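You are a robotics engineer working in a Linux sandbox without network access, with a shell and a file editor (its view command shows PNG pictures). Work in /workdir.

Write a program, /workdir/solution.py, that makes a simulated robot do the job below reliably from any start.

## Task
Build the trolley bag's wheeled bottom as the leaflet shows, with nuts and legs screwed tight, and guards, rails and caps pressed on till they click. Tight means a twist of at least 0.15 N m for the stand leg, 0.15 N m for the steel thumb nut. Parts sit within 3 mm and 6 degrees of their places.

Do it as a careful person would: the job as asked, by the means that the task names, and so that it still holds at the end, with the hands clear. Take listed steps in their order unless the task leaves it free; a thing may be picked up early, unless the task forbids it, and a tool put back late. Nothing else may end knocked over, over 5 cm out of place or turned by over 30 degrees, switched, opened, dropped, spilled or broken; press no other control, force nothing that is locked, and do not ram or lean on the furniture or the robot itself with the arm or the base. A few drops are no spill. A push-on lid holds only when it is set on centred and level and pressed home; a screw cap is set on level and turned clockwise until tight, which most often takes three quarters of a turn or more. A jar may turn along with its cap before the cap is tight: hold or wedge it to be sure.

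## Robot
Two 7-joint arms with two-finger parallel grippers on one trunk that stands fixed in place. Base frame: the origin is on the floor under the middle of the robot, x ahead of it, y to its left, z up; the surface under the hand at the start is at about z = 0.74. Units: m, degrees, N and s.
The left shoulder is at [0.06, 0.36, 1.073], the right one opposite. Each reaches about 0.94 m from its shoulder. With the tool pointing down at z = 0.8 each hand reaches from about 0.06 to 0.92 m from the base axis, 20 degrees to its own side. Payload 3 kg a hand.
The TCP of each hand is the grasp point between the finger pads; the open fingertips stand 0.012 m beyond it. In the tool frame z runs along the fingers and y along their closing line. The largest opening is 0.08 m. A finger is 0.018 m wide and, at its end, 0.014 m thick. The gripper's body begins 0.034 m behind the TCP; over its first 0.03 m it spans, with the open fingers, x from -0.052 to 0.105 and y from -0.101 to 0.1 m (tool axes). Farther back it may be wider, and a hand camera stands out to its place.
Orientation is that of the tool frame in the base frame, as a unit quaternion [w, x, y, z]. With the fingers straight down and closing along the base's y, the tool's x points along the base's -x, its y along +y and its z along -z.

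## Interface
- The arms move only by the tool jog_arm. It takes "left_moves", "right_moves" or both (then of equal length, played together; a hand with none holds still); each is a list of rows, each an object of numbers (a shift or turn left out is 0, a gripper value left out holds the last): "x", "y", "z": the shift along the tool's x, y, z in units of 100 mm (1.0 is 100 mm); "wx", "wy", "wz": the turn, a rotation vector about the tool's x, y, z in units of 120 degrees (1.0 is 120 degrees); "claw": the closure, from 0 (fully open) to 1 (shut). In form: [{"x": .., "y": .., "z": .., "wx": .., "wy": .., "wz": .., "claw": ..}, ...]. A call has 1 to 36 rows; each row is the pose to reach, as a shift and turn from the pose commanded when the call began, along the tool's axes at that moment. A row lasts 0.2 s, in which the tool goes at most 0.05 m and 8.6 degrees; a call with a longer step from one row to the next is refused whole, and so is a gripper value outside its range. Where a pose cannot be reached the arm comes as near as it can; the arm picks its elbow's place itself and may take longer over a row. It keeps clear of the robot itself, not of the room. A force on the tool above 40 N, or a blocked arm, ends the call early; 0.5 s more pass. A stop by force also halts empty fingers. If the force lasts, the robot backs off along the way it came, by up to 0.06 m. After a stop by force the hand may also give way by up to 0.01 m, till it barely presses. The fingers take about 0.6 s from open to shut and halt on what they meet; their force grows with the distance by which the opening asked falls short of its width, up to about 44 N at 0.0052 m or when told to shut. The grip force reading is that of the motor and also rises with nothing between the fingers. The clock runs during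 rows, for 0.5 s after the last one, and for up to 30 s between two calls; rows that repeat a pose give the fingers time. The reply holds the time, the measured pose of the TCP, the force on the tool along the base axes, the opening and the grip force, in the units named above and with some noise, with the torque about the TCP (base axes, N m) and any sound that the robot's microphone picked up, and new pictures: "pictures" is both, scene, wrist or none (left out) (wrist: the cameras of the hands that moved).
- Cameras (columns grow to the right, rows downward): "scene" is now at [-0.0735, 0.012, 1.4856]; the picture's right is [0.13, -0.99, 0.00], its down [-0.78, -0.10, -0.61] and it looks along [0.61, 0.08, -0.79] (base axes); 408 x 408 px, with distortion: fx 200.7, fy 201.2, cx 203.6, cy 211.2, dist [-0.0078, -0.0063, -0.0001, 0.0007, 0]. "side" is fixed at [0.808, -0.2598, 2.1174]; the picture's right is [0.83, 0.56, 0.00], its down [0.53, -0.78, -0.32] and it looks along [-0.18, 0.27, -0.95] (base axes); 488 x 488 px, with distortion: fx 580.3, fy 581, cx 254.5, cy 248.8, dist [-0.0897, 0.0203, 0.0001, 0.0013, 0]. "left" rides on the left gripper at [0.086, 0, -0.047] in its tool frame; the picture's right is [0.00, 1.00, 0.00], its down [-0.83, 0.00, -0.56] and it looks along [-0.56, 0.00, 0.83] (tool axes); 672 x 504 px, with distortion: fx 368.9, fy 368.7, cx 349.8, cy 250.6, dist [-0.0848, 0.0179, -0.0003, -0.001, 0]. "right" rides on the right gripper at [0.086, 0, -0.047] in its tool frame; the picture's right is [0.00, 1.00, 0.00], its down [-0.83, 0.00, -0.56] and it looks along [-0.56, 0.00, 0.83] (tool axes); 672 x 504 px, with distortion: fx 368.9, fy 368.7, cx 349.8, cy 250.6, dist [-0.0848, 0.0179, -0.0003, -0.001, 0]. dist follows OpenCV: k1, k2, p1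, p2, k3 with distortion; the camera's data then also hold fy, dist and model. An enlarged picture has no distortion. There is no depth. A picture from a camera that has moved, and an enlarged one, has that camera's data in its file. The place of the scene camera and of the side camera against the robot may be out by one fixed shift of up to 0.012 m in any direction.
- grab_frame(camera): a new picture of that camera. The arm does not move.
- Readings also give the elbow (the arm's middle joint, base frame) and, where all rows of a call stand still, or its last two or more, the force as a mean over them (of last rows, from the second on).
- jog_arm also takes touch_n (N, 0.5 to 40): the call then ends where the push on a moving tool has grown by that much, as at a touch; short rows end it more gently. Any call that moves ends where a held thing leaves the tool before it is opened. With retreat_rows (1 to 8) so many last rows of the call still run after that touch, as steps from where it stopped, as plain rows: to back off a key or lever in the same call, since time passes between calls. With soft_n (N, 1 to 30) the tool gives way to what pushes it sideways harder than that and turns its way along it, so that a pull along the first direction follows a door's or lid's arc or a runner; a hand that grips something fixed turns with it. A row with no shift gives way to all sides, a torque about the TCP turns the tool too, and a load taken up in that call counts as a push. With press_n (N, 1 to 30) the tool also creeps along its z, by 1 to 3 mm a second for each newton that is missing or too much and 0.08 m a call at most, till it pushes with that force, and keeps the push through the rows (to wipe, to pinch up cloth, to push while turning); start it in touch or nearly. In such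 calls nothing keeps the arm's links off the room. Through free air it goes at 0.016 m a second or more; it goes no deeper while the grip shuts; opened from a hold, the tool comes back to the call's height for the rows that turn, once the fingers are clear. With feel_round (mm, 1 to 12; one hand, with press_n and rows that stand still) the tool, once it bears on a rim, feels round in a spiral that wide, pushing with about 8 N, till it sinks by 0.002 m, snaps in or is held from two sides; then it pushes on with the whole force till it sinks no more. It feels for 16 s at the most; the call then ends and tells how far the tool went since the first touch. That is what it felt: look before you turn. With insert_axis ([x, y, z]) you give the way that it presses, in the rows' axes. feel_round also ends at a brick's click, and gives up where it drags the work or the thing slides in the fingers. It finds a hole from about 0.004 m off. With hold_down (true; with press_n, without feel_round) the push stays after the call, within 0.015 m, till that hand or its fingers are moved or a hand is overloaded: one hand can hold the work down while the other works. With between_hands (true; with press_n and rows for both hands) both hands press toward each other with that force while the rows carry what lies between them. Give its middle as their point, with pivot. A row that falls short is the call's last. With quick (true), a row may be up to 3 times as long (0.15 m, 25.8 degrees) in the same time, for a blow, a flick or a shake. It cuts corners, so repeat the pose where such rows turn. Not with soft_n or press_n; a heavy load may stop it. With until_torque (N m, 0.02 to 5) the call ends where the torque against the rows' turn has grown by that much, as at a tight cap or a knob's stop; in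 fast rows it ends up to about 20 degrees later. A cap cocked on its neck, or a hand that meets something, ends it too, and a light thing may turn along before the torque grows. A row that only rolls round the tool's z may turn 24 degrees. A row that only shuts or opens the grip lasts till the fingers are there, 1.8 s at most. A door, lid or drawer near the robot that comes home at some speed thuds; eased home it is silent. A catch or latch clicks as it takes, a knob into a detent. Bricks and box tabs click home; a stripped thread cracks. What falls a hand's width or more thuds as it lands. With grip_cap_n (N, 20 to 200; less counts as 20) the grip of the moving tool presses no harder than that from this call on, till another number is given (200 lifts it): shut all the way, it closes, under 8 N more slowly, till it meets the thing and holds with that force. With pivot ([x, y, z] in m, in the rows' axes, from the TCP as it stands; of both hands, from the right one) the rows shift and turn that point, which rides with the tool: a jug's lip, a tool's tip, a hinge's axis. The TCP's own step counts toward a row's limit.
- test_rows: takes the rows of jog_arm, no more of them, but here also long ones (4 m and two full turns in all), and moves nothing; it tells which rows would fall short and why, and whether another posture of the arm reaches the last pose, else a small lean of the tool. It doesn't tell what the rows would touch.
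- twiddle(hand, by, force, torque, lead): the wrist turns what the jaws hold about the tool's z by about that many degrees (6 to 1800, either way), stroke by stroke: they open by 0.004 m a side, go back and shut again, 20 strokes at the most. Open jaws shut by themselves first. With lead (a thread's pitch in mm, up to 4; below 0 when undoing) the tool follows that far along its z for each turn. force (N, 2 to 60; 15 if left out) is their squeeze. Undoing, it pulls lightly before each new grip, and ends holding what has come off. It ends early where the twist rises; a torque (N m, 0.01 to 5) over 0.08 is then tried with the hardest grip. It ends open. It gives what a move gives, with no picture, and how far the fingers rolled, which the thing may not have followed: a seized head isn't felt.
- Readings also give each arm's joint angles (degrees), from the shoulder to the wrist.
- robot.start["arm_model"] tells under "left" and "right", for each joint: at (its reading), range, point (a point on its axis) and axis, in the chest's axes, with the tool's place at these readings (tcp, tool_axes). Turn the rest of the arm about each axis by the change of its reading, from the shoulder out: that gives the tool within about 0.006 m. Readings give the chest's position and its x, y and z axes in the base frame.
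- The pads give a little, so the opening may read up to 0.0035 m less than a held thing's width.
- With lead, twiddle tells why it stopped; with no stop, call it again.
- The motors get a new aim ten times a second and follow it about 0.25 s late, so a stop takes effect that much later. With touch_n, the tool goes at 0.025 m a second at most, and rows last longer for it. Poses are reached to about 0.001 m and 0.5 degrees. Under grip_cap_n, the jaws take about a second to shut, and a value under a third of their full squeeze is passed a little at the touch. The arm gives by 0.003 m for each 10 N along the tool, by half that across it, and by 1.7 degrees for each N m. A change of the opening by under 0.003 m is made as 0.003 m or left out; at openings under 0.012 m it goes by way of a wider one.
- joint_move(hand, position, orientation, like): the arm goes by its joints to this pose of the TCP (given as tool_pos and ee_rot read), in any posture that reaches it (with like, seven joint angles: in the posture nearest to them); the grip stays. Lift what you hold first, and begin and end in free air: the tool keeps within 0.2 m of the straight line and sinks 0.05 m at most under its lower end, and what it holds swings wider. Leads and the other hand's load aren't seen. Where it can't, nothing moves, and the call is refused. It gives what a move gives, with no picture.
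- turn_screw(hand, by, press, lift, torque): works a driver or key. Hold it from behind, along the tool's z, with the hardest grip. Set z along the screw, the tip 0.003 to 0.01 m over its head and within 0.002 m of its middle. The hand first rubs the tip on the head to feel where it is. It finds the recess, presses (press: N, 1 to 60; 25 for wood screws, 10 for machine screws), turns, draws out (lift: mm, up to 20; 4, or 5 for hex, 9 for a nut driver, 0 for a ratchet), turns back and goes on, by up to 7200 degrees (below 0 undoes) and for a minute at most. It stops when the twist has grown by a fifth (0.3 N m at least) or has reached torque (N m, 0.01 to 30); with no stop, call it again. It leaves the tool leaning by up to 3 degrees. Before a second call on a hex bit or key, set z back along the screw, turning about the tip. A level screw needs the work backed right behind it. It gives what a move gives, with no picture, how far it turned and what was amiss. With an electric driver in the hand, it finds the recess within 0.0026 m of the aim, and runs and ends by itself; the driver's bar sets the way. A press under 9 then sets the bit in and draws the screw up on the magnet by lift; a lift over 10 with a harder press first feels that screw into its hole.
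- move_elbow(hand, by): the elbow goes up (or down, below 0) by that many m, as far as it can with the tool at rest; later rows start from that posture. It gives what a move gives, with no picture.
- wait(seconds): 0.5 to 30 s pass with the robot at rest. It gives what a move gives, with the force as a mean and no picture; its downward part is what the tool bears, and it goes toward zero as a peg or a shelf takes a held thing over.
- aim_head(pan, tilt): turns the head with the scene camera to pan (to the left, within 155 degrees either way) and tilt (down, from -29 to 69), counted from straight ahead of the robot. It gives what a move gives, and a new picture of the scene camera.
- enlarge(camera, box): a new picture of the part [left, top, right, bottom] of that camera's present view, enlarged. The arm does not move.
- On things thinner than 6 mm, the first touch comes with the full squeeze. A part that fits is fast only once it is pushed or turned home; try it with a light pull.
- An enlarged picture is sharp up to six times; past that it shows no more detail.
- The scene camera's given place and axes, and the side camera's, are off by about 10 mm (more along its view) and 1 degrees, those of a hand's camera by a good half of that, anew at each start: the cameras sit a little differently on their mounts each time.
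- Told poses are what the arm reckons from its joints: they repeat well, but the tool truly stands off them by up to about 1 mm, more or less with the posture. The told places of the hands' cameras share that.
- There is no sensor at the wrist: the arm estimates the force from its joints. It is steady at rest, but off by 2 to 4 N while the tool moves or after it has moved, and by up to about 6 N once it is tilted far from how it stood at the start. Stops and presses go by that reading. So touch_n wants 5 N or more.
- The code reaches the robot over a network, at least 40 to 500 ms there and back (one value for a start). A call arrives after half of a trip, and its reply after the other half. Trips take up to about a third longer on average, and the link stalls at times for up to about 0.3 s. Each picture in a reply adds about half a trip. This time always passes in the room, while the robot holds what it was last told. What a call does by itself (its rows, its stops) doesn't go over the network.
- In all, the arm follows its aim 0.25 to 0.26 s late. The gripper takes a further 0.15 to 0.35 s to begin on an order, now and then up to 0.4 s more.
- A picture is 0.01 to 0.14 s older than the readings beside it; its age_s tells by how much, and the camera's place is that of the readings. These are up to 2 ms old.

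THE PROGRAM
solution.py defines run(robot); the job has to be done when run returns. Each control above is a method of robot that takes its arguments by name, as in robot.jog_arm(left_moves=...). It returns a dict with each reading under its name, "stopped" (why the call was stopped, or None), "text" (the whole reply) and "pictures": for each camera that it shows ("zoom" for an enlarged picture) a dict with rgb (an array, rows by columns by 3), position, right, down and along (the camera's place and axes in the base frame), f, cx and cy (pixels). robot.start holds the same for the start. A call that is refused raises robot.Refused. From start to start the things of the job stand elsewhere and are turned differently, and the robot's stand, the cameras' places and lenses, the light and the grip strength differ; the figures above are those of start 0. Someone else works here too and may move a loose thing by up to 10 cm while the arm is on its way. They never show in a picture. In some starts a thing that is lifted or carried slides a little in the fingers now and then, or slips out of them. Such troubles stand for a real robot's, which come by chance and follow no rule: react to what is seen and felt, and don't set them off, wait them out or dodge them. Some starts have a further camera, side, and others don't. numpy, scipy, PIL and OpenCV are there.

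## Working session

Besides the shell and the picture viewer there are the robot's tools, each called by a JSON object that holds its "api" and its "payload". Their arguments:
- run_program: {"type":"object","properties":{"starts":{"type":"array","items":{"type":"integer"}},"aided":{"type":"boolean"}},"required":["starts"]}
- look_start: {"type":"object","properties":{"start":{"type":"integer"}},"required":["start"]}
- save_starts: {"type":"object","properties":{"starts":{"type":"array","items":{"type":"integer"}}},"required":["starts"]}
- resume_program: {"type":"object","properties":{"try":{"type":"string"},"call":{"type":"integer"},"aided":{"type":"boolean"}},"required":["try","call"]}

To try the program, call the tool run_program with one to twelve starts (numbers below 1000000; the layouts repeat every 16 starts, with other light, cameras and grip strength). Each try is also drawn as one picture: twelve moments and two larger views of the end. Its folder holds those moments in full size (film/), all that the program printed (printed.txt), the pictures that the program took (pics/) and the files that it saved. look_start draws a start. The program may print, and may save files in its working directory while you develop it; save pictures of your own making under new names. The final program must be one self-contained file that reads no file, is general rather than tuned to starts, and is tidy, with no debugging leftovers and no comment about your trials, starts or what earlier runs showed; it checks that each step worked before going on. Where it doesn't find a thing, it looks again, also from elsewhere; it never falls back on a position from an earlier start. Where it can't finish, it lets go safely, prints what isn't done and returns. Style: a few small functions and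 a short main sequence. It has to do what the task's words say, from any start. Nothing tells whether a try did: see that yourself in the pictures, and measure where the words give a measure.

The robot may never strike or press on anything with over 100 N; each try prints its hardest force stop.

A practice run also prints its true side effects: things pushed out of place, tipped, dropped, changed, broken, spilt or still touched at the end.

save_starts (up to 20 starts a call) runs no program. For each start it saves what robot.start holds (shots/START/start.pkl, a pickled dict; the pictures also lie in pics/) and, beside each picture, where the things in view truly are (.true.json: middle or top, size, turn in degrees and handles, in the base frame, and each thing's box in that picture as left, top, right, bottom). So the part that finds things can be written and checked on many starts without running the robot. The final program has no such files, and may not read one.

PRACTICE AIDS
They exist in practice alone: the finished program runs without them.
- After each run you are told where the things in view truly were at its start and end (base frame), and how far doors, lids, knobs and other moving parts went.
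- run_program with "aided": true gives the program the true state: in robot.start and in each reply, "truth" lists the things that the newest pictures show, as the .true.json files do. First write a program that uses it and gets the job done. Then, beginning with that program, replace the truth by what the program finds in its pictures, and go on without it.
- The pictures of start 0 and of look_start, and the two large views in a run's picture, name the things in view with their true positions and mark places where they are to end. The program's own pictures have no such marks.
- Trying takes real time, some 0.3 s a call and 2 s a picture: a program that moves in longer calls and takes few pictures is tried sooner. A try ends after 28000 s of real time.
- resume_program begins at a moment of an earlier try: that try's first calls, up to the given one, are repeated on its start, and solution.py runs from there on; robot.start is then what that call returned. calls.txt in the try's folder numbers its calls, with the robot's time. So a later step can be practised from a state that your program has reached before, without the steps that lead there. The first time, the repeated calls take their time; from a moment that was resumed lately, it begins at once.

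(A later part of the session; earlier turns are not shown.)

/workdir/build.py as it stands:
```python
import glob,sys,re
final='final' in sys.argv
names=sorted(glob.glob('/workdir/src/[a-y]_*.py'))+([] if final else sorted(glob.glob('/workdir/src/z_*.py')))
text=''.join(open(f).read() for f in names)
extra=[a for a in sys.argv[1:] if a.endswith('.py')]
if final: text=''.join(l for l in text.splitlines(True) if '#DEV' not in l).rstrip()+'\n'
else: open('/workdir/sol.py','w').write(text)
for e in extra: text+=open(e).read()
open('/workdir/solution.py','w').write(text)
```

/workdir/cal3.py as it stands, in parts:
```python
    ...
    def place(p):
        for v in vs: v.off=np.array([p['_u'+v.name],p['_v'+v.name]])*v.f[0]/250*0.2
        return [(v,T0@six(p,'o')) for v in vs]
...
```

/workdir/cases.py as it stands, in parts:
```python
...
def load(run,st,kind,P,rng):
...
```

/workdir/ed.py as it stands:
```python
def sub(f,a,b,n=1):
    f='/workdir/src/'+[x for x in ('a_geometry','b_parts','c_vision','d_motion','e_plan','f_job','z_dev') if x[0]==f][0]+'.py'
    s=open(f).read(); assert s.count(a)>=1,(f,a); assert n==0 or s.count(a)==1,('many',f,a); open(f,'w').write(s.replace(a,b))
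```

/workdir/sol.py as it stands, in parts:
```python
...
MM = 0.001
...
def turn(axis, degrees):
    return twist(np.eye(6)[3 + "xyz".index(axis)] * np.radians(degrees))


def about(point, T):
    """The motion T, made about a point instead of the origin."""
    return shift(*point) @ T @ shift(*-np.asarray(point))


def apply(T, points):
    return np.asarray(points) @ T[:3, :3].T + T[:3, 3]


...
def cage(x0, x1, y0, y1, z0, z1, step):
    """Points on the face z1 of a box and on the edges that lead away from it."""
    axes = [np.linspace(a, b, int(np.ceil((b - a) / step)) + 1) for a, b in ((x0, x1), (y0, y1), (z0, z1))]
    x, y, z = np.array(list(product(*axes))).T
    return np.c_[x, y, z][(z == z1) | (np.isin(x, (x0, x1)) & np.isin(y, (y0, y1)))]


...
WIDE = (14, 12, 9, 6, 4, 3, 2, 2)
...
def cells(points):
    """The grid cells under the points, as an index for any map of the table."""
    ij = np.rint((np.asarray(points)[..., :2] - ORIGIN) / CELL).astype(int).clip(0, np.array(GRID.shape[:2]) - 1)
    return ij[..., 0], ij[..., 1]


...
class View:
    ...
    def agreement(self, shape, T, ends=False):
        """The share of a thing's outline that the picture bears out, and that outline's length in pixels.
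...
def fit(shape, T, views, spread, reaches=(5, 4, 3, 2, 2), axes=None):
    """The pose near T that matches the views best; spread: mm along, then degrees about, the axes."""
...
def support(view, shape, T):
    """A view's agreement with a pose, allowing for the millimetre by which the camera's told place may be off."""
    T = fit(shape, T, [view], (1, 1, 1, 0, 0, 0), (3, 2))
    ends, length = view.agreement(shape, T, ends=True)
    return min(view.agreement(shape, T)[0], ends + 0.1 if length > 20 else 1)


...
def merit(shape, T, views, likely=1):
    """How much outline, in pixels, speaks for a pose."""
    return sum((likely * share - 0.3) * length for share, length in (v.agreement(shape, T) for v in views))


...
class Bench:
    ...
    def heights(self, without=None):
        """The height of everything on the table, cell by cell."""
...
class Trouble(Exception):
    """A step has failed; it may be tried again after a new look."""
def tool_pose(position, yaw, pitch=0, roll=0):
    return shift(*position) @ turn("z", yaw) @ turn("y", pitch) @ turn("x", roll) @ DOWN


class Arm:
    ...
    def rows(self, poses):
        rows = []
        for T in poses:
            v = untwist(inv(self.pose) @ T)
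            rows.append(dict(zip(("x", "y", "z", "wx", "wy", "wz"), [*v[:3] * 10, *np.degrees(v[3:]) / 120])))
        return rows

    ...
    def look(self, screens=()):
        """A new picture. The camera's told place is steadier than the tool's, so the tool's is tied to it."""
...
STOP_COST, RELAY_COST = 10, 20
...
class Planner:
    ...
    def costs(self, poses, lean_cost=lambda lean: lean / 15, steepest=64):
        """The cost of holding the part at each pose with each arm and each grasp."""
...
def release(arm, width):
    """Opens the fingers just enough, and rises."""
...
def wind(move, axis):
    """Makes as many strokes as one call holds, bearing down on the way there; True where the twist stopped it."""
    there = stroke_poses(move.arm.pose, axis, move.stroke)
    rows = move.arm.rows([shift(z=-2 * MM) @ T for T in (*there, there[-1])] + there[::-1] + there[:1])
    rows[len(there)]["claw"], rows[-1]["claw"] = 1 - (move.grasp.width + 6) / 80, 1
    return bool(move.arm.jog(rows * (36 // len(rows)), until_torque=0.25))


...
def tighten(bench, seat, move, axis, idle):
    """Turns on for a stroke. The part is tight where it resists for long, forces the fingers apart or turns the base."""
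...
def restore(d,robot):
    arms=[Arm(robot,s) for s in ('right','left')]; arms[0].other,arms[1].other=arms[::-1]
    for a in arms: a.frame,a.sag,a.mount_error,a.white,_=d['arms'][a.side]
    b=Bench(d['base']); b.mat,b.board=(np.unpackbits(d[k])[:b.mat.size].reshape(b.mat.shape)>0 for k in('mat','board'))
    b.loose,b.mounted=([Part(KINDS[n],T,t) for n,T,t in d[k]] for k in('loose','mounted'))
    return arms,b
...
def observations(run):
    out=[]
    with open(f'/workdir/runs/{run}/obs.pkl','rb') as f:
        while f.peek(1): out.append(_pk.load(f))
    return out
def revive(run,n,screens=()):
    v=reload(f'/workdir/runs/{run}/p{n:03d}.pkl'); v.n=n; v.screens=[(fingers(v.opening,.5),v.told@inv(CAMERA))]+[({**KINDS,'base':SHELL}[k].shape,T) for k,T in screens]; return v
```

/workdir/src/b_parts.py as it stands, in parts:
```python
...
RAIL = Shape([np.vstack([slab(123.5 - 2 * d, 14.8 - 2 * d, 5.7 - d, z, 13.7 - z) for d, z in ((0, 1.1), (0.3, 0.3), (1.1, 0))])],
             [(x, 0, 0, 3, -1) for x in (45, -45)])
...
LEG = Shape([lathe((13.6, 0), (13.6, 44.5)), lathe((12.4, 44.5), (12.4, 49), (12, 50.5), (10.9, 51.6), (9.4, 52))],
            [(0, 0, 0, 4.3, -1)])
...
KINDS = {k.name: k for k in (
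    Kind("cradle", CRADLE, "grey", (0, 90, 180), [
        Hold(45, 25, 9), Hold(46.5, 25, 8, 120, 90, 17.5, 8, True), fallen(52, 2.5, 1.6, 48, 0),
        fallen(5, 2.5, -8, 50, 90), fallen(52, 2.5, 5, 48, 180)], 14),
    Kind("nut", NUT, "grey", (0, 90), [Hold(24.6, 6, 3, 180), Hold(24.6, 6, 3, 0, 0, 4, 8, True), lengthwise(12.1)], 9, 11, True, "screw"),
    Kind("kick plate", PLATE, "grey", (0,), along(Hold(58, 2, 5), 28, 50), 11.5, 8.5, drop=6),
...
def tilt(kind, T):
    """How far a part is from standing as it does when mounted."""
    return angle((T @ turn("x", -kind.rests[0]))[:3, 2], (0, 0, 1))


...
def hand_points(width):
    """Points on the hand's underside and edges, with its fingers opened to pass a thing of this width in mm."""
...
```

```bash
cd /workdir; cat cases.py | head -40; for s in 44 46 52; do grep -m1 -B6 'do not get down' <(sed -n '/^STATE 15/,$p' runs/034_start$s/log.txt) | cut -c1-260; done; grep -B5 'do not get down' <(sed -n '/^STATE 7/,/^STATE 9/p' runs/034_start46/log.txt) | cut -c1-260
```

```text
from sol import *
import sol,pickle
sol.log=lambda *a:None; sol.record=lambda *a:None
class R: start={}
# run,state,kind,truth middle,picture range
CASES=[('4',4,'nut',(463,-485,752),(702,703)),('4',7,'rail',(691,-233,768),(890,891)),('8',11,'cap',(535,3,777),(281,282)),
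('8',19,'guard',(656,236,762),(553,554)),('9',17,'wheel',(507,-96,765),(752,753)),('18',6,'kick plate',(627,-150,780),(293,303)),
('9',0,'cradle',(525,237,783),(19,29)),('13',0,'cradle',(690,129,786),(19,29)),('17',0,'cradle',(708,189,798),(19,29)),('18',0,'cradle',(576,192,777),(19,29)),
('19',0,'cradle',(735,183,780),(24,34)),('23',0,'cradle',(678,282,783),(19,29)),('0',0,'cradle',(651,393,771),(19,29)),('4',0,'cradle',(690,180,774),(19,29)),('6',0,'cradle',(834,392,772),(19,29)),
('9',5,'nut',(597,-201,765),(230,250)),('13',5,'nut',(675,-234,768),(780,800)),('4',4,'nut',(726,-381,765),(691,701)),
('21',8,'rail',(652,100,780),(415,416)),('23',8,'rail',(476,41,747),(244,245)),('0',9,'handle',(495,20,771),(329,330)),('18',5,'nut',(615,-105,780),(259,272)),('6',8,'rail',(640,-20,775),(309,319))]
_obs={}
def load(run,st,kind,P,rng):
    run=f'025_start{run}' if run.isdigit() else run; P=np.array(P)*MM
    arms,b=restore(pickle.load(open(f'runs/{run}/state_{st}.pkl','rb')),R)
    bases={vs[0][0]:pose for what,name,pose,vs in _obs.setdefault(run,None) or observations(run) if what=='base'}
    k=[n for n in bases if n<=rng[1]]; b.put_base(bases[max(k)])
    vs=[]
    for n in range(rng[0],rng[1]+1):
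        v=revive(run,n); uv=v.project(P[None])[0]; d=norm(P-v.eye)
        r=np.ptp(KINDS[kind].shape.corners,axis=0).max()*.4*369/d
        if (uv>r).all() and (uv<np.array([672,504])-r).all() and not v.screens[0][0].hides(apply(inv(v.screens[0][1]),P[None]),apply(inv(v.screens[0][1]),v.eye),.012)[0]: vs.append(v)
    vs.sort(key=lambda v:norm(P-v.eye))
    vs=[vs[0],next(v for v in vs[1:] if angle(v.eye-P,vs[0].eye-P)>12)]
    return arms,b,KINDS[kind],P,vs
def crop(v,P,R,items,txt,S=260):
    c=v.project(P[None])[0].astype(int); r=int(R*369/norm(P-v.eye))+2; sc=S/(2*r)
    rgb=(255*(v.rgb[...,::-1]/255.)**.7).astype(np.uint8)
    im=cv2.resize(np.pad(rgb,((400,400),(400,400),(0,0)))[c[1]+400-r:c[1]+400+r,c[0]+400-r:c[0]+400+r],(S,S),interpolation=cv2.INTER_CUBIC)
    for sh,T in items:
        for q in (v.outline(sh,T)[1]-c+r+.5)*sc: cv2.circle(im,(int(q[0]*16),int(q[1]*16)),9,(0,255,255),-1,cv2.LINE_AA,4)
    cv2.putText(im,txt,(4,14),0,.45,(0,255,0)); return im
def sheet(ims,c=6):
    while len(ims)%c: ims.append(ims[0]*0)
    cv2.imwrite('v/a.png',np.vstack([np.hstack(ims[k:k+c]) for k in range(0,len(ims),c)]))
   . 2330.4 r 1  [537.7 219.2 786.8] [ 60.  -32.9  -0.2] [1.5, 0.9, -0.2] 0.16 0.0331 J 18 60 32 90 -73 11 38 E 1.17
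   . 2331.3 r 1  [537.8 219.3 788.5] [ 60.2 -32.9  -0.3] [1.0, 0.9, -0.7] 0.1 0.0331 J 18 60 32 90 -73 11 38 E 1.17
   . 2332.2 r 1  [537.8 219.5 787.3] [ 60.  -32.8  -0.3] [0.9, 1.0, -0.3] 0.27 0.0331 J 18 60 32 90 -73 11 38 E 1.17
   . 2334.4 r 6 {'touch_n': 9} [538.2 219.8 770.3] [ 60.3 -32.8  -0.4] [1.8, 1.8, 1.3] 0.28 0.0331 J 20 62 30 88 -73 10 38 E 1.16 stopped in row 6 (right hand): the force on the tool changed by as much as was asked; the commanded pose now lies on the row's lin
   . 2335.3 r 1  [537.5 219.4 770.6] [ 60.2 -32.9  -0.3] [1.7, 3.4, 2.0] 0.29 0.0331 J 20 62 30 88 -74 10 38 E 1.16
   . 2336.2 r 1  [537.5 218.4 804.5] [ 59.8 -33.    0.1] [1.9, 1.3, -1.9] 0.08 0.0331 J 18 58 33 92 -71 12 36 E 1.18
TROUBLE the fingers do not get down to the part
   . 3028.1 r 1  [439.8 132.2 787.4] [ 58.7 -32.4  -0.2] [0.7, 1.4, -0.7] 0.03 0.034 J 57 41 -14 122 -45 -20 37 E 1.26
   . 3029.1 r 1  [440.6 132.3 786.1] [ 58.7 -32.3  -0.2] [1.2, 1.2, 0.0] 0.02 0.034 J 57 41 -14 122 -45 -20 37 E 1.26
   . 3030.1 r 1  [440.6 132.2 789.2] [ 58.7 -32.4  -0.2] [-0.9, 1.3, -1.3] -0.04 0.034 J 56 40 -14 122 -45 -20 38 E 1.26
   . 3032.2 r 7 {'touch_n': 9} [440.6 132.6 771.9] [ 58.8 -32.4  -0.3] [1.2, 0.3, 0.7] 0.26 0.034 J 59 44 -16 120 -45 -22 39 E 1.25 stopped in row 7 (right hand): the force on the tool changed by as much as was asked; the commanded pose now lies on the row's l
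   . 3033.2 r 1  [440.7 132.6 771.9] [ 58.8 -32.4  -0.3] [1.3, 0.4, 0.7] 0.25 0.034 J 59 44 -16 120 -45 -22 39 E 1.25
   . 3034.1 r 1  [441.2 132.3 806.7] [ 58.5 -32.4  -0.1] [-0.4, 0.8, -0.2] 0.16 0.034 J 54 38 -12 122 -49 -18 40 E 1.27
TROUBLE the fingers do not get down to the part
   . 2676.5 r 1  [545.3 145.  786.5] [ 58.5 -33.2  -0. ] [2.0, 2.8, 0.2] 0.28 0.0337 J 22 51 17 102 -66 -2 38 E 1.21
   . 2677.3 r 1  [547.9 144.7 787.6] [ 58.4 -33.    0. ] [1.7, 2.7, 0.1] 0.15 0.0337 J 21 51 18 102 -66 -2 37 E 1.21
   . 2678.0 r 1  [547.  144.9 787.3] [ 58.4 -33.    0. ] [2.3, 2.6, 0.0] 0.18 0.0337 J 21 51 18 102 -66 -2 37 E 1.21
   . 2680.1 r 6 {'touch_n': 9} [547.4 145.5 769.9] [ 59.1 -32.5  -0.8] [1.1, 4.5, 0.5] 0.21 0.0337 J 24 53 15 100 -66 -2 38 E 1.2 stopped in row 6 (right hand): the force on the tool changed by as much as was asked; the commanded pose now lies on the row's lin
   . 2680.9 r 1  [546.7 144.9 770.1] [ 59.2 -32.4  -0.4] [2.3, 6.0, 1.2] 0.27 0.0337 J 23 53 17 100 -66 -2 37 E 1.2
   . 2681.7 r 1  [546.8 143.8 803.5] [ 58.7 -32.6  -0.1] [1.7, 3.7, 0.3] 0.13 0.0337 J 19 49 21 104 -64 0 34 E 1.22
TROUBLE the fingers do not get down to the part
   . 1726.0 r 1  [ 558.2 -398.5  793.8] [88.9 -0.  -0.2] [-1.1, -2.1, 1.3] 0.02 0.022 J 10 24 -12 136 14 21 -103 E 1.33
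   . 1727.0 r 1  [ 558.1 -399.5  793.6] [88.9 -0.  -0.2] [-0.6, -0.5, 0.5] 0.01 0.022 J 10 24 -12 136 14 21 -104 E 1.33
   . 1729.1 r 6 {'touch_n': 9} [ 558.3 -399.4  773.8] [88.9  0.   0. ] [0.9, -1.6, -0.8] -0.1 0.022 J 8 27 -11 135 15 19 -104 E 1.32 stopped in row 6 (right hand): the force on the tool changed by as much as was asked; the commanded pose now lies on the row's 
   . 1730.2 r 1  [ 558.3 -399.3  773.8] [88.9 -0.  -0.2] [0.9, -1.8, -0.6] -0.1 0.022 J 8 27 -11 135 15 19 -104 E 1.32
   . 1731.2 r 1  [ 557.9 -399.   808.2] [88.9  0.   0.2] [0.1, -0.5, 0.1] 0.01 0.022 J 10 22 -13 136 12 23 -102 E 1.34
TROUBLE the fingers do not get down to the part
--
   . 1839.0 r 1  [ 525.4 -333.8  813. ] [90.  -0.1  0.2] [-0.2, -1.5, 0.6] 0.15 0.0215 J 14 17 -9 143 8 21 -93 E 1.35
   . 1840.0 r 1  [ 526.4 -333.9  785.5] [90.  -0.1  0.2] [0.4, -0.5, 0.8] 0.04 0.0215 J 12 22 -8 142 10 17 -94 E 1.34
   . 1841.9 r 7 {'touch_n': 9} [ 527.3 -334.3  773.8] [90.   0.  -0.3] [0.0, -1.1, 1.7] 0.11 0.0215 J 11 24 -7 142 10 15 -94 E 1.33 stopped in row 6 (right hand): the force on the tool changed by as much as was asked; the commanded pose now lies on the row's l
   . 1842.9 r 1  [ 527.3 -334.3  773.8] [90.   0.  -0.3] [-0.1, -0.9, 1.7] 0.11 0.0215 J 11 24 -7 141 10 15 -94 E 1.33
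   . 1844.0 r 1  [ 526.9 -334.7  808.4] [90.  -0.2 -0.3] [-0.7, -1.9, -0.6] -0.04 0.0215 J 13 18 -8 143 8 20 -93 E 1.35
TROUBLE the fingers do not get down to the part
```

```bash
cd /workdir; python3 - <<'E'
from ed import sub
sub('a','''    """Points on the face z1 of a box and on the edges that lead away from it."""
    axes = [np.linspace(a, b, int(np.ceil((b - a) / step)) + 1) for a, b in ((x0, x1), (y0, y1), (z0, z1))]
    x, y, z = np.array(list(product(*axes))).T
    return np.c_[x, y, z][(z == z1) | (np.isin(x, (x0, x1)) & np.isin(y, (y0, y1)))]
''','''    """Points on the face z1 of a box and on the edges that lead away from it, and fewer on its sides."""
    low, high = np.array([x0, y0, z1]), np.array([x1, y1, z0])
    steps = np.ceil(abs(high - low) / step).astype(int)
    ijk = np.array(list(np.ndindex(*steps + 1)))
    sides = np.sum(ijk[:, :2] % steps[:2] == 0, 1)
    sparse = (ijk[:, 2] % 2 == 0) & (ijk.sum(1) % 2 == 0)
    return (low + (high - low) * ijk / steps)[(ijk[:, 2] == 0) | (sides + sparse > 1)]
''')
E
python3 build.py; cat > t69.py <<'E'
from cases import *
print(len(hand_points(26.6)))
for run,P,A in (('44',(538.2,219.8,770.3),(60.3,-32.8,-.4)),('46',(440.6,132.6,771.9),(58.8,-32.4,-.3)),('52',(547.4,145.5,769.9),(59.1,-32.5,-.8))):
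    arms,b=restore(pickle.load(open(f'runs/034_start{run}/state_15.pkl','rb')),R); b.loose=[]
    H=b.heights(); t=tool_pose(np.array(P)*MM,*A); hp=hand_points(26.6); q=apply(t,hp); d=q[:,2]-H[cells(q)]
    i=np.argsort(d)[:3]; print(run,(d[i]*1e3).round(1),(hp[i]*1e3).round().tolist(),(apply(inv(b.base),q[i[0]])*1e3).round())
    leg=b.base@b.mounted[-1].pose; c=apply(inv(t)@leg,LEG.corners)*1e3; print('  leg in tool axes',c.min(0).round(),c.max(0).round(), c[abs(c[:,0]).argmin()].round())
E
python3 t69.py; R=034 N=1500 python3 t49.py 46:7:8
```

```text
983
44 [7.2 7.2 7.2] [[9.0, 31.0, 12.0], [9.0, 28.0, 12.0], [9.0, 26.0, 12.0]] [-134.  230.  -13.]
  leg in tool axes [ 25. -94. -97.] [ 74. -66. -40.] [ 25. -81. -83.]
46 [8.8 8.8 8.8] [[9.0, 31.0, 12.0], [9.0, 28.0, 12.0], [9.0, 26.0, 12.0]] [-134.  226.  -11.]
  leg in tool axes [ 24. -91. -93.] [ 72. -64. -37.] [ 24. -79. -80.]
52 [6.6 6.6 6.6] [[9.0, 31.0, 12.0], [9.0, 28.0, 12.0], [9.0, 26.0, 12.0]] [-133.  230.  -13.]
  leg in tool axes [ 24. -95. -96.] [ 73. -67. -39.] [ 24. -82. -83.]
46:7:8 p166m(575,-334,754 t0 0.85) p167m(574,-334,755 t0 0.14) T:it was seen g2 g-4 p180m(557,-399,755 t0 0.84) p181m(558,-399,754 t0 0.8) T:to the part g4 g-2 p196m(526,-334,756 t0 0.79) p197m(527,-334,754 t0 0.79) T:to the part g0 g-6 p212m(558,-399,754 t0 0.86) p213m(558,-399,754 t0 0.84) take l0 p216m(387,-129,745 t86 0.47) p218m(387,-130,746 t98 0.52) p220m(387,-128,750 t105 0.45) take l0 T:in the fingers g2 g-4 p236m(386,-129,745 t94 0.48) p237m(386,-128,745 t94 0.33) T:it was seen g4 g-2 p252m(526,-334,756 t0 0.82) p253m(527,-334,754 t0 0.8) take l2 g1 p257m(386,-129,746 t94 0.53) p258m(386,-128,746 t94 0.34) T:it was seen g2 g0 p271m(386,-128,745 t94 0.44) p272m(387,-128,745 t0 0.65) p273m(387,-128,745 t0 0.55) take l2 g1
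```

```bash
cd /workdir; python3 - <<'E'
from ed import sub
sub('b','''    body = [cage(-23, 23, -103, 103, -110, -33.5, 8), cage(-54, -22, -19, 19, -84, -41, 9),
            cage(78, 108, -24, 24, -85, -49, 9), cage(-48, 48, -48, 48, -160, -110, 25),
            cage(-60, 60, -60, 60, -280, -160, 40)]
''','''    palm = cage(-23, 23, -103, 103, -110, -33.5, 8)
    palm[:, 0] *= np.interp(palm[:, 2], (-110, -33.5), (1.35, 1))
    body = [palm, cage(-54, -22, -19, 19, -84, -41, 9), cage(78, 108, -24, 24, -85, -49, 9),
            cage(-48, 48, -48, 48, -160, -110, 25), cage(-60, 60, -60, 60, -280, -160, 40)]
''')
E
python3 build.py; python3 t69.py; cat t65.py; python3 t65.py 034_start46 167 181 197 213 216 253; sed -n '/^STATE 7/,/^STATE 9/p' runs/034_start46/log.txt | grep -E "^(plan|\[\(|taken|measure)" | cut -c1-330 | head -24
```

```text
983
44 [1.1 5.5 5.6] [[28.0, -87.0, -79.0], [29.0, -71.0, -95.0], [29.0, -87.0, -95.0]] [-64. 115.  55.]
  leg in tool axes [ 25. -94. -97.] [ 74. -66. -40.] [ 25. -81. -83.]
46 [-4.2  3.   7.5] [[28.0, -71.0, -79.0], [28.0, -87.0, -79.0], [29.0, -71.0, -95.0]] [-77. 119.  57.]
  leg in tool axes [ 24. -91. -93.] [ 72. -64. -37.] [ 24. -79. -80.]
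52 [1.5 6.  6.1] [[28.0, -87.0, -79.0], [29.0, -71.0, -95.0], [29.0, -87.0, -95.0]] [-65. 114.  55.]
  leg in tool axes [ 24. -95. -96.] [ 73. -67. -39.] [ 24. -82. -83.]
# t65.py run pic... : measure observations ending at these pictures, with overlay
from cases import *
import sys
run=sys.argv[1]; O=observations(run); ims=[]
for n in map(int,sys.argv[2:]):
    what,name,pose,vs=[o for o in O if o[0] in('measure','hover','check') and o[3][-1][0]==n][-1]; kind=KINDS[name]; vs=[revive(run,k,s) for k,s in vs]; P=apply(pose,kind.shape.middle)
    R_=np.ptp(kind.shape.corners,axis=0).max()*.6
    for v in vs:
        ims+= [crop(v,P,R_,[],f'{v.n} grain {v.grain:.2f}',400),crop(v,P,R_,[(kind.shape,pose)],f'{v.agreement(kind.shape,pose)[0]:.2f} s{support(v,kind.shape,pose):.2f}',400)]
sheet(ims,4)
measure rail [ 574.8 -334.1  754.1] 0.0 0.85 [0.85, 0.88]
plan right True [90. -0.  0.] [88. -0.  0.] [80.  0.  4.] 0 0 0 False
measure rail [ 574.1 -333.6  755.1] 0.0 0.14 [0.68, 0.94, 0.14]
[('rail', 0.92, 3), ('rail', 0.89, 2), ('handle', 0.8, 0), ('cap', 0.79, 2), ('cap', 0.79, 3), ('collar', 0.67, 18), ('collar', 0.63, 4), ('leg', 0.66, 92), ('leg', 0.52, 93), ('wheel', 0.64, 1), ('wheel', 0.62, 2), ('guard', 0.85, 0), ('guard', 0.82, 2)]
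measure rail [ 557.3 -399.2  755.1] 0.0 0.84 [0.84, 0.9]
plan right False [89. -0.  0.] [58. -0.  0.] [-148.  100.  -28.] 0 7 0 False
measure rail [ 558.  -399.3  754. ] 0.0 0.8 [0.87, 0.87, 0.8]
[('rail', 0.87, 5), ('rail', 0.82, 1), ('handle', 0.84, 1), ('cap', 0.78, 2), ('cap', 0.76, 6), ('collar', 0.71, 5), ('collar', 0.68, 21), ('leg', 0.61, 91), ('leg', 0.6, 94), ('wheel', 0.79, 5), ('wheel', 0.75, 1), ('guard', 0.83, 0), ('guard', 0.77, 13)]
measure rail [ 525.9 -334.2  755.8] 0.0 0.79 [0.79, 0.93]
plan right True [90. -0.  0.] [88. -0.  0.] [80.  0.  4.] 0 0 0 False
measure rail [ 526.8 -334.4  754.5] 0.0 0.79 [0.82, 0.85, 0.79]
[('rail', 0.87, 1), ('rail', 0.81, 2), ('handle', 0.74, 1), ('cap', 0.83, 2), ('cap', 0.79, 1), ('collar', 0.71, 20), ('collar', 0.69, 2), ('leg', 0.69, 92), ('leg', 0.67, 94), ('wheel', 0.64, 3), ('wheel', 0.63, 2), ('guard', 0.81, 1), ('guard', 0.8, 1)]
measure rail [ 558.2 -399.3  754.2] 0.0 0.86 [0.86, 0.87]
plan right False [89. -0.  0.] [88. -0.  0.] [-148.  -50.  -28.] 0 9.2 0 False
measure rail [ 558.1 -399.4  754.3] 0.0 0.84 [0.84, 0.89, 0.84]
taken -0.4 [ 0.1 -0.1 -0.3 -0.1 -0.1 -0.3]
measure rail [ 386.6 -128.7  744.9] 86.4 0.47 [0.52, 0.47]
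plan left False [-93.   0.   4.] [-257.   -0.   90.] [-148.   50.  -28.] 0 10.4 0 True
measure rail [ 387.1 -129.5  746.2] 97.9 0.52 [0.55, 0.52]
plan right False [87.  2. -8.] [-2. -0. 90.] [-100.  225.  -20.] 0 9.2 0 True
measure rail [ 387.  -127.6  750.1] 104.7 0.45 [0.63, 0.45]
taken 0.8 [-0.3  0.1 -0.6  0.2  0.2  0.3]
[('rail', 0.79, 4), ('rail', 0.79, 3), ('handle', 0.82, 1), ('cap', 0.78, 1), ('cap', 0.78, 3), ('collar', 0.71, 4), ('collar', 0.7, 20), ('leg', 0.66, 92), ('leg', 0.57, 94), ('wheel', 0.76, 2), ('wheel', 0.75, 1), ('guard', 0.84, 1), ('guard', 0.8, 5)]
measure rail [ 386.3 -128.6  745.3] 93.8 0.48 [0.48, 0.61]
```

View /workdir/v/a.png

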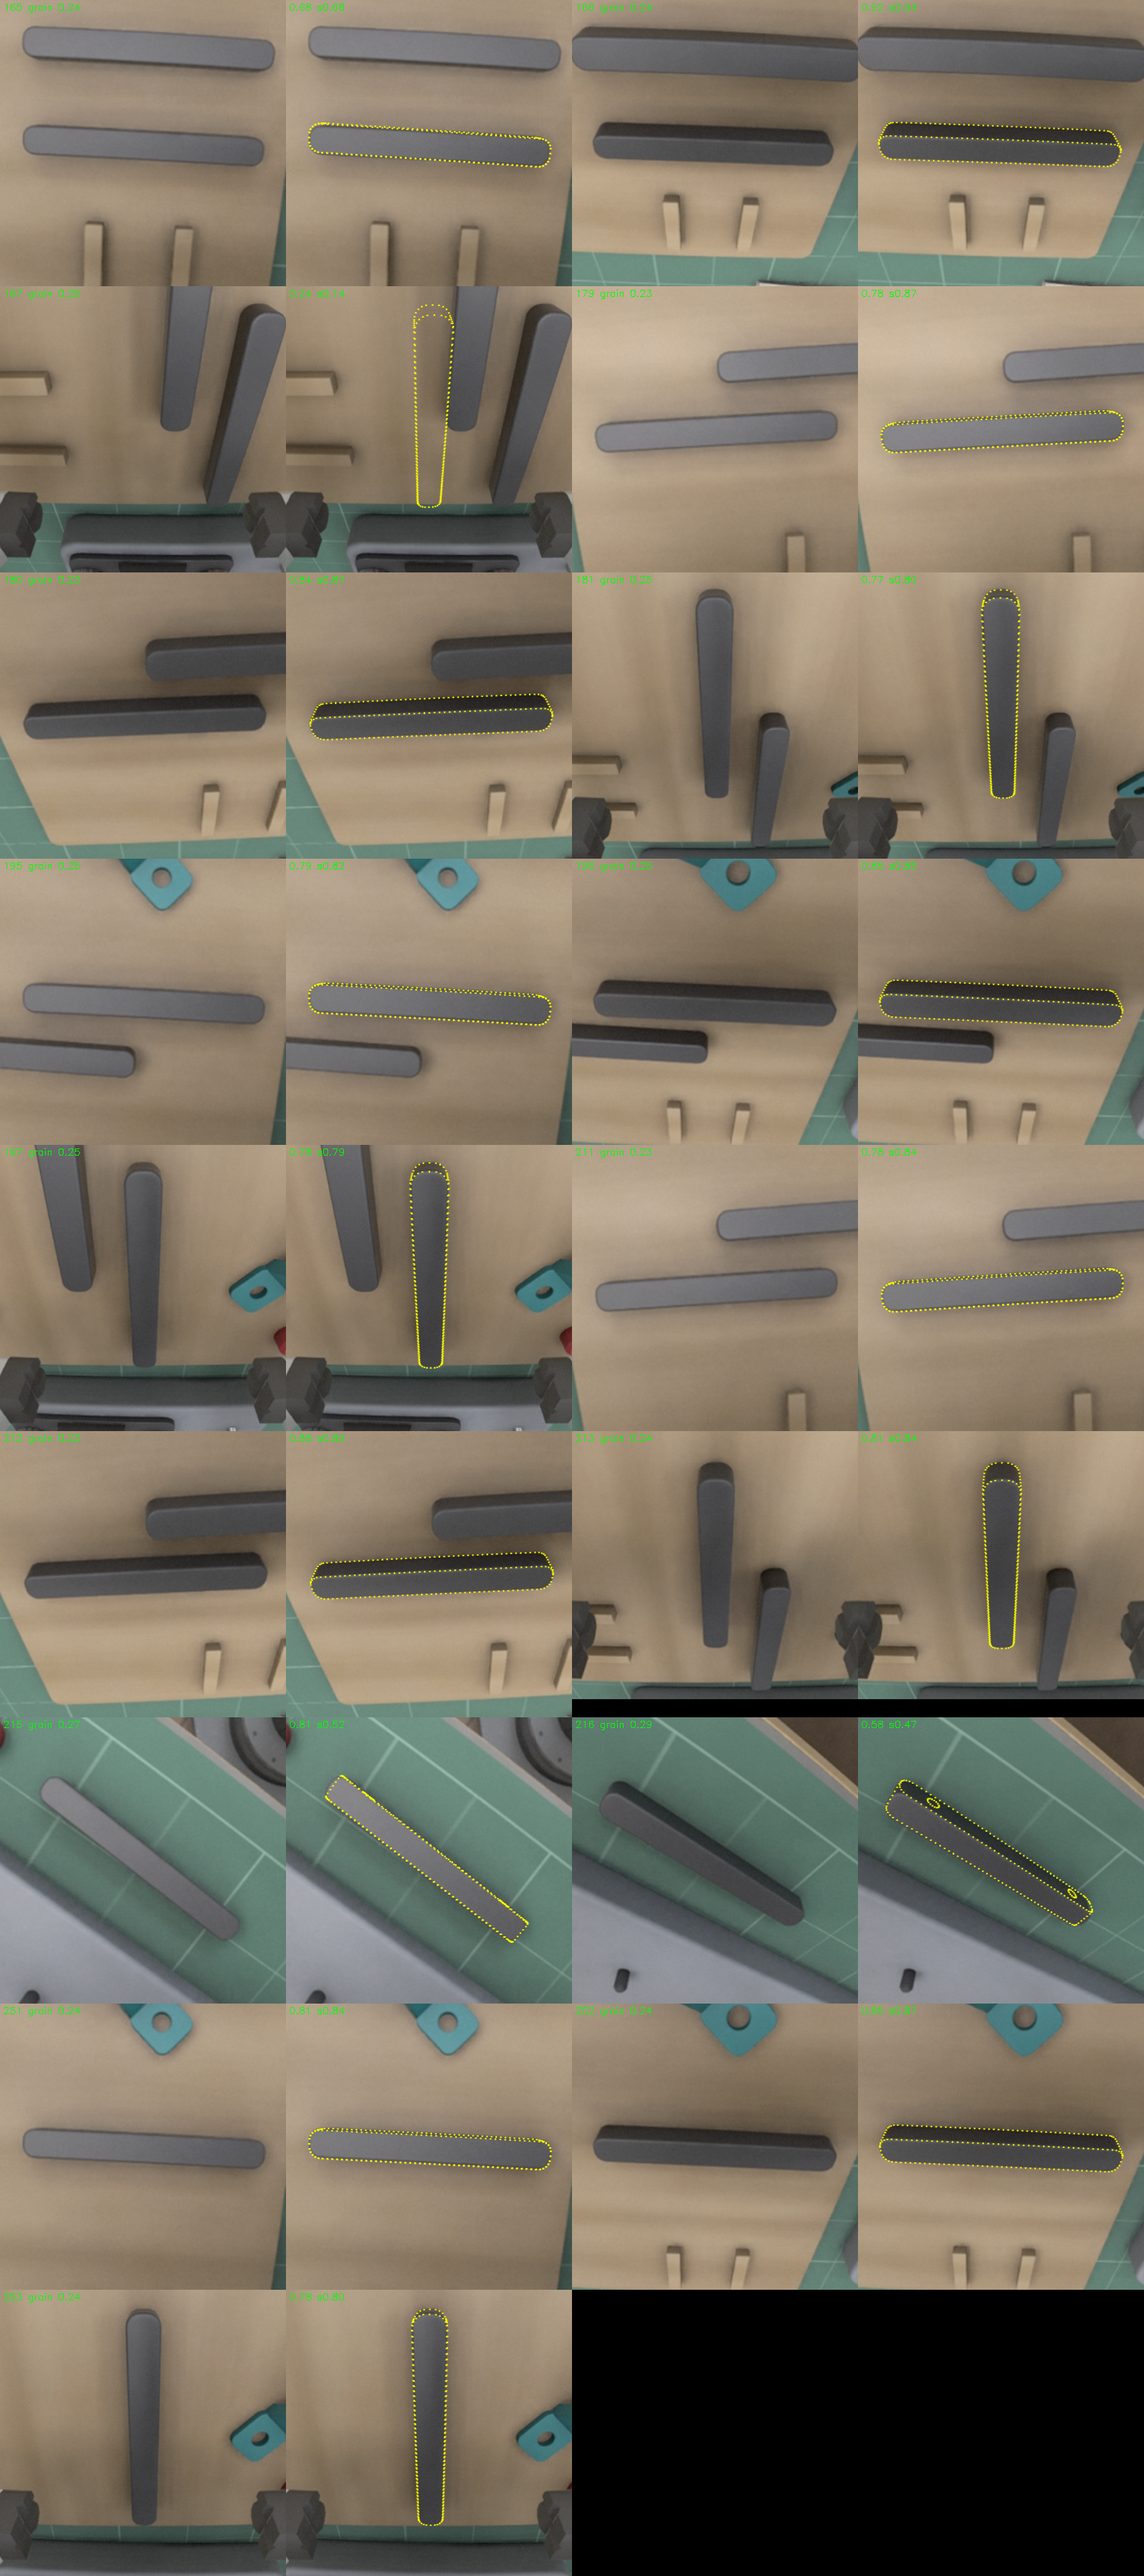

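```bash
cd /workdir; python3 - <<'E'
from ed import sub
sub('d','''        self.white, self.other, self.clicked = None, None, False
''','''        self.white, self.other, self.clicked = None, None, False
        self.snags = []  # the poses that the hand has failed to get down to
''')
sub('f','''        raise Trouble("the fingers do not get down to the part")''','''        arm.snags.append(tool)
        raise Trouble("the fingers do not get down to the part")''')
sub('f','''    raise Trouble(f"the {kind.name} does not go down to its place")''','''    move.arm.snags.append(tool)
    raise Trouble(f"the {kind.name} does not go down to its place")''')
sub('e','''            costs[i] = cost
        return costs
''','''            costs[i] = cost
        for snag in (T for arm in self.arms for T in arm.snags):
            near = inv(snag) @ tools
            costs += SNAG_COST * ((norm(near[:, :3, 3], axis=1) < 0.012) & (abs(near[:, 1, 1] * near[:, 2, 2]) > 0.975))
        return costs
''')
sub('e','STOP_COST, RELAY_COST = 10, 20','STOP_COST, RELAY_COST, SNAG_COST = 10, 20, 30')
sub('f','''    """Turns on for a stroke. The part is tight where it resists for long, forces the fingers apart or turns the base."""''',
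'''    """Turns on for a stroke and counts the signs of a tight part; that the base turns along counts twice."""''')
sub('f','''    return resists or spreads or drags
''','''    return int(resists) + int(spreads) + 2 * int(drags)
''')
sub('f','''    arm, width, gaps, wound, stopped = move.arm, move.grasp.width, [], False, False
''','''    arm, width, wound, stopped, signs = move.arm, move.grasp.width, False, False, 0
''')
sub('f','''    while len(gaps) < 30:
        TAG[0] = "screw"  #DEV
        gaps.append(bench.gap(seat, arm.look()))
        if gaps[-1] is None:
''','''    for _ in range(30):
        TAG[0] = "screw"  #DEV
        gap = bench.gap(seat, arm.look())
        if gap is None:
''')
sub('f','''            wound = not (wound and gaps[-1] < (2 if stopped else 1.0))
            if wound:
                stopped = any(wind(move, place[:3, 3]) for _ in range(int(np.clip(gaps[-1] / 1.2, 1, 3))))
            elif tighten(bench, seat, move, place[:3, 3], idle):
                return
        finally:
            release(arm, width)
''','''            wound = not (signs or wound and gap < (2 if stopped else 1))
            if wound:
                stopped = any(wind(move, place[:3, 3]) for _ in range(int(np.clip(gap / 1.2, 1, 3))))
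            else:
                signs += tighten(bench, seat, move, place[:3, 3], idle)
        finally:
            release(arm, width)
        if signs > 1:
            return
''')
E
python3 build.py; python3 t69.py >/dev/null; cat t68.py | head -40
cat > t70.py <<'E'
# rail roll choice
from cases import *
import sys,glob
out=[]
for run in sys.argv[1:]:
    for what,name,pose,vs in observations(run):
        if what=='measure' and name=='rail':
            try: V=[revive(run,k,s) for k,s in vs]
            except FileNotFoundError: continue
            kind=KINDS['rail']; rows=[]
            for roll in (0,90,180,270):
                T=fit(RAIL,pose@about(RAIL.middle,turn('x',roll)),V,(3,3,3,5,5,5),WIDE[2:])
                rows.append((round(tilt(kind,T)),round(merit(RAIL,T,V)),round(sum((support(v,RAIL,T)-.3)*v.agreement(RAIL,T)[1] for v in V)),round(np.mean([support(v,RAIL,T) for v in V]),2),round(np.mean([v.agreement(RAIL,T,True)[0] for v in V]),2)))
            a,b,c,d=(max(rows,key=lambda r:r[k]) for k in (1,2,3,4))
            if max(a[0],b[0],c[0],d[0])>20 and c[3]>.4: print(run[:3],run[9:],vs[-1][0],'was',round(tilt(kind,pose)),'pick',a[0],b[0],c[0],d[0],*sorted(rows),flush=True)
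E
(python3 t70.py 034_start44 034_start46 034_start48 034_start54 034_start57 > o1.txt &  python3 t70.py 033_start107 025_start21 025_start23 025_start6 > o2.txt; wait); cat o1.txt o2.txt
```

```text
import pickle,numpy as np
A=[pickle.load(open(f'b67_{k}.pkl','rb')) for k in(0,1)]
for key in A[0]:
    S=A[0][key]+A[1][key]; t=np.array([s[2] for s in S]); f=np.array([x for s in S for x in s[3]])
    print(key,len(t),'true',np.percentile(t,[0,1,5,25,50,90]).round(2),'false',np.percentile(f,[50,90,97,99,100]).round(2),'move',np.percentile([s[4] for s in S],[50,95]).round(2),{n:round(min(s[2] for s in S if s[1]==n),2) for n in('cradle','nut','leg','rail','cap')})
034 44 145 was 89 pick 91 2 2 2 (2, 1197, 1253, 0.73, 0.72) (89, 1376, 544, 0.48, 0.31) (91, 1378, 602, 0.49, 0.31) (178, 1135, 858, 0.58, 0.54)
034 44 146 was 91 pick 91 1 1 1 (1, 1749, 2027, 0.77, 0.69) (89, 1758, 1063, 0.53, 0.29) (91, 1764, 1104, 0.54, 0.3) (179, 1676, 1810, 0.69, 0.47)
034 44 165 was 91 pick 91 1 1 1 (1, 1380, 1578, 0.82, 0.78) (89, 1477, 652, 0.52, 0.38) (91, 1480, 646, 0.5, 0.37) (179, 1333, 1256, 0.69, 0.58)
034 46 180 was 4 pick 177 3 3 3 (3, 936, 953, 0.81, 0.81) (86, 645, 503, 0.55, 0.34) (94, 622, 525, 0.58, 0.35) (177, 978, 918, 0.75, 0.58)
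034 46 216 was 86 pick 94 3 3 3 (3, 619, 686, 0.67, 0.68) (86, 750, 362, 0.49, 0.42) (94, 762, 370, 0.5, 0.42) (177, 577, 586, 0.59, 0.51)
034 46 218 was 98 pick 84 84 84 96 (9, 273, 332, 0.48, 0.39) (84, 526, 492, 0.56, 0.48) (96, 525, 474, 0.55, 0.48) (172, 253, 237, 0.42, 0.31)
034 46 220 was 105 pick 103 103 103 13 (13, 418, 443, 0.54, 0.5) (77, 414, 459, 0.55, 0.47) (103, 443, 485, 0.55, 0.47) (167, 384, 354, 0.47, 0.35)
034 46 236 was 94 pick 94 3 3 3 (3, 690, 752, 0.7, 0.67) (86, 753, 411, 0.52, 0.41) (94, 763, 421, 0.53, 0.43) (177, 648, 626, 0.61, 0.49)
034 46 237 was 94 pick 94 3 3 3 (3, 1133, 1191, 0.68, 0.73) (86, 1197, 519, 0.47, 0.33) (94, 1211, 564, 0.49, 0.34) (177, 1082, 1014, 0.6, 0.5)
034 46 257 was 94 pick 94 3 3 3 (3, 739, 770, 0.72, 0.64) (86, 730, 430, 0.53, 0.41) (94, 744, 460, 0.55, 0.42) (177, 692, 639, 0.62, 0.47)
034 46 258 was 94 pick 94 3 3 3 (3, 1157, 1261, 0.7, 0.69) (86, 1180, 498, 0.47, 0.32) (94, 1194, 522, 0.48, 0.33) (177, 1110, 1053, 0.62, 0.47)
034 46 271 was 93 pick 94 3 3 3 (3, 699, 746, 0.7, 0.64) (86, 735, 292, 0.46, 0.36) (94, 748, 292, 0.46, 0.37) (177, 652, 652, 0.63, 0.47)
034 48 232 was 89 pick 91 1 1 1 (1, 1291, 1363, 0.73, 0.73) (89, 1421, 659, 0.51, 0.45) (91, 1435, 647, 0.49, 0.44) (179, 1235, 1080, 0.62, 0.55)
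034 48 234 was 92 pick 92 1 1 1 (1, 2267, 2455, 0.72, 0.71) (88, 2277, 1338, 0.53, 0.37) (92, 2283, 1327, 0.52, 0.37) (179, 2176, 1837, 0.6, 0.5)
034 48 248 was 92 pick 92 0 0 0 (0, 1407, 1480, 0.77, 0.76) (88, 1460, 711, 0.53, 0.46) (92, 1466, 668, 0.5, 0.45) (180, 1351, 1287, 0.68, 0.56)
034 48 249 was 88 pick 88 1 1 1 (1, 1743, 1879, 0.76, 0.78) (88, 1828, 719, 0.47, 0.41) (92, 1804, 668, 0.45, 0.41) (180, 1675, 1650, 0.68, 0.57)
034 48 265 was 89 pick 91 0 0 0 (0, 1383, 1495, 0.77, 0.73) (89, 1465, 727, 0.54, 0.44) (91, 1470, 711, 0.52, 0.42) (179, 1326, 1277, 0.67, 0.54)
034 48 267 was 88 pick 88 1 1 1 (1, 2229, 2402, 0.72, 0.73) (88, 2278, 1406, 0.54, 0.42) (92, 2260, 1323, 0.52, 0.41) (179, 2144, 1977, 0.63, 0.52)
034 54 275 was 85 pick 85 4 4 4 (4, 754, 749, 0.8, 0.65) (85, 834, 533, 0.59, 0.55) (95, 812, 515, 0.58, 0.55) (176, 717, 584, 0.65, 0.43)
034 54 276 was 85 pick 85 4 4 4 (4, 838, 1113, 0.76, 0.71) (85, 1029, 908, 0.63, 0.57) (95, 1011, 887, 0.62, 0.56) (176, 777, 876, 0.63, 0.45)
034 54 300 was 85 pick 85 4 4 4 (4, 959, 993, 0.75, 0.69) (85, 1038, 596, 0.53, 0.4) (95, 1011, 573, 0.52, 0.4) (176, 900, 773, 0.62, 0.45)
034 54 320 was 85 pick 85 4 4 4 (4, 867, 987, 0.75, 0.75) (85, 1016, 876, 0.62, 0.55) (95, 1001, 847, 0.61, 0.56) (176, 811, 733, 0.6, 0.48)
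034 54 340 was 3 pick 5 174 5 5 (5, 698, 670, 0.68, 0.75) (90, 665, 641, 0.62, 0.47) (90, 684, 657, 0.62, 0.46) (174, 670, 687, 0.61, 0.47)
033 107 274 was 92 pick 92 92 92 92 (1, 453, 350, 0.52, 0.36) (88, 515, 528, 0.63, 0.58) (92, 531, 542, 0.65, 0.61) (179, 420, 204, 0.42, 0.28)
033 107 297 was 92 pick 92 92 92 92 (1, 470, 346, 0.51, 0.42) (88, 528, 539, 0.63, 0.63) (92, 533, 544, 0.65, 0.66) (179, 441, 231, 0.43, 0.32)
033 107 312 was 92 pick 92 92 92 92 (1, 461, 354, 0.52, 0.42) (88, 530, 544, 0.64, 0.61) (92, 543, 553, 0.66, 0.64) (179, 428, 269, 0.45, 0.32)
033 107 327 was 92 pick 92 92 92 92 (1, 449, 336, 0.51, 0.38) (88, 540, 555, 0.64, 0.61) (92, 548, 567, 0.67, 0.64) (179, 419, 224, 0.43, 0.3)
033 107 342 was 92 pick 92 92 92 92 (1, 438, 363, 0.54, 0.41) (88, 514, 535, 0.64, 0.57) (92, 525, 545, 0.66, 0.59) (179, 405, 221, 0.43, 0.32)
033 107 357 was 92 pick 92 92 92 92 (1, 444, 371, 0.53, 0.39) (88, 546, 561, 0.65, 0.61) (92, 551, 570, 0.67, 0.64) (179, 407, 215, 0.42, 0.3)
025 21 416 was 0 pick 86 94 94 94 (2, 681, 636, 0.66, 0.48) (86, 725, 782, 0.77, 0.64) (94, 710, 784, 0.79, 0.65) (178, 644, 426, 0.52, 0.37)
025 21 431 was 0 pick 1 88 88 92 (1, 825, 635, 0.62, 0.48) (88, 718, 834, 0.81, 0.65) (92, 649, 724, 0.79, 0.67) (179, 785, 442, 0.51, 0.36)
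025 21 446 was 1 pick 2 2 88 92 (2, 792, 654, 0.64, 0.45) (88, 751, 650, 0.69, 0.68) (92, 702, 582, 0.69, 0.69) (178, 753, 456, 0.52, 0.35)
025 21 461 was 1 pick 1 88 88 92 (1, 839, 595, 0.61, 0.47) (88, 754, 857, 0.8, 0.66) (92, 677, 642, 0.72, 0.68) (179, 801, 398, 0.49, 0.36)
025 21 476 was 78 pick 1 83 83 83 (1, 865, 535, 0.57, 0.49) (83, 743, 623, 0.68, 0.61) (97, 748, 578, 0.66, 0.61) (179, 824, 364, 0.47, 0.38)
025 23 241 was 1 pick 179 1 1 1 (1, 791, 841, 0.79, 0.64) (86, 658, 241, 0.43, 0.3) (94, 678, 284, 0.47, 0.34) (179, 817, 805, 0.74, 0.58)
025 23 242 was 1 pick 179 1 1 1 (1, 1044, 1100, 0.7, 0.6) (87, 955, 479, 0.46, 0.37) (93, 977, 509, 0.48, 0.38) (179, 1081, 1049, 0.65, 0.53)
025 23 245 was 88 pick 84 6 6 6 (6, 156, 303, 0.45, 0.52) (84, 354, 124, 0.36, 0.29) (96, 353, 134, 0.36, 0.3) (171, 168, 260, 0.42, 0.41)
025 23 260 was 2 pick 92 1 1 1 (1, 634, 684, 0.67, 0.63) (88, 786, 329, 0.47, 0.35) (92, 792, 341, 0.49, 0.35) (179, 655, 676, 0.63, 0.55)
025 23 261 was 1 pick 92 179 1 1 (1, 1003, 1096, 0.66, 0.61) (88, 1143, 451, 0.45, 0.3) (92, 1151, 508, 0.48, 0.29) (179, 1014, 1101, 0.63, 0.53)
025 23 279 was 2 pick 92 179 1 1 (1, 644, 726, 0.69, 0.67) (88, 808, 357, 0.49, 0.37) (92, 821, 366, 0.5, 0.39) (179, 675, 727, 0.65, 0.58)
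025 23 281 was 84 pick 97 4 4 4 (4, 475, 524, 0.53, 0.61) (83, 673, 428, 0.49, 0.46) (97, 682, 438, 0.48, 0.46) (178, 504, 513, 0.51, 0.53)
025 23 296 was 5 pick 92 1 1 1 (1, 651, 695, 0.67, 0.55) (88, 805, 388, 0.51, 0.4) (92, 812, 386, 0.51, 0.42) (179, 655, 646, 0.61, 0.51)
025 23 311 was 3 pick 93 179 1 1 (1, 700, 771, 0.71, 0.66) (88, 807, 346, 0.48, 0.36) (93, 810, 378, 0.51, 0.39) (179, 718, 776, 0.68, 0.58)
025 23 312 was 2 pick 88 179 2 2 (2, 924, 1065, 0.65, 0.62) (88, 1186, 324, 0.42, 0.3) (93, 1182, 367, 0.44, 0.31) (179, 960, 1117, 0.64, 0.56)
025 6 321 was 21 pick 27 27 27 27 (27, 317, 277, 0.47, 0.35) (65, 315, 215, 0.45, 0.35) (115, 313, 219, 0.45, 0.35) (152, 308, 211, 0.42, 0.32)
```

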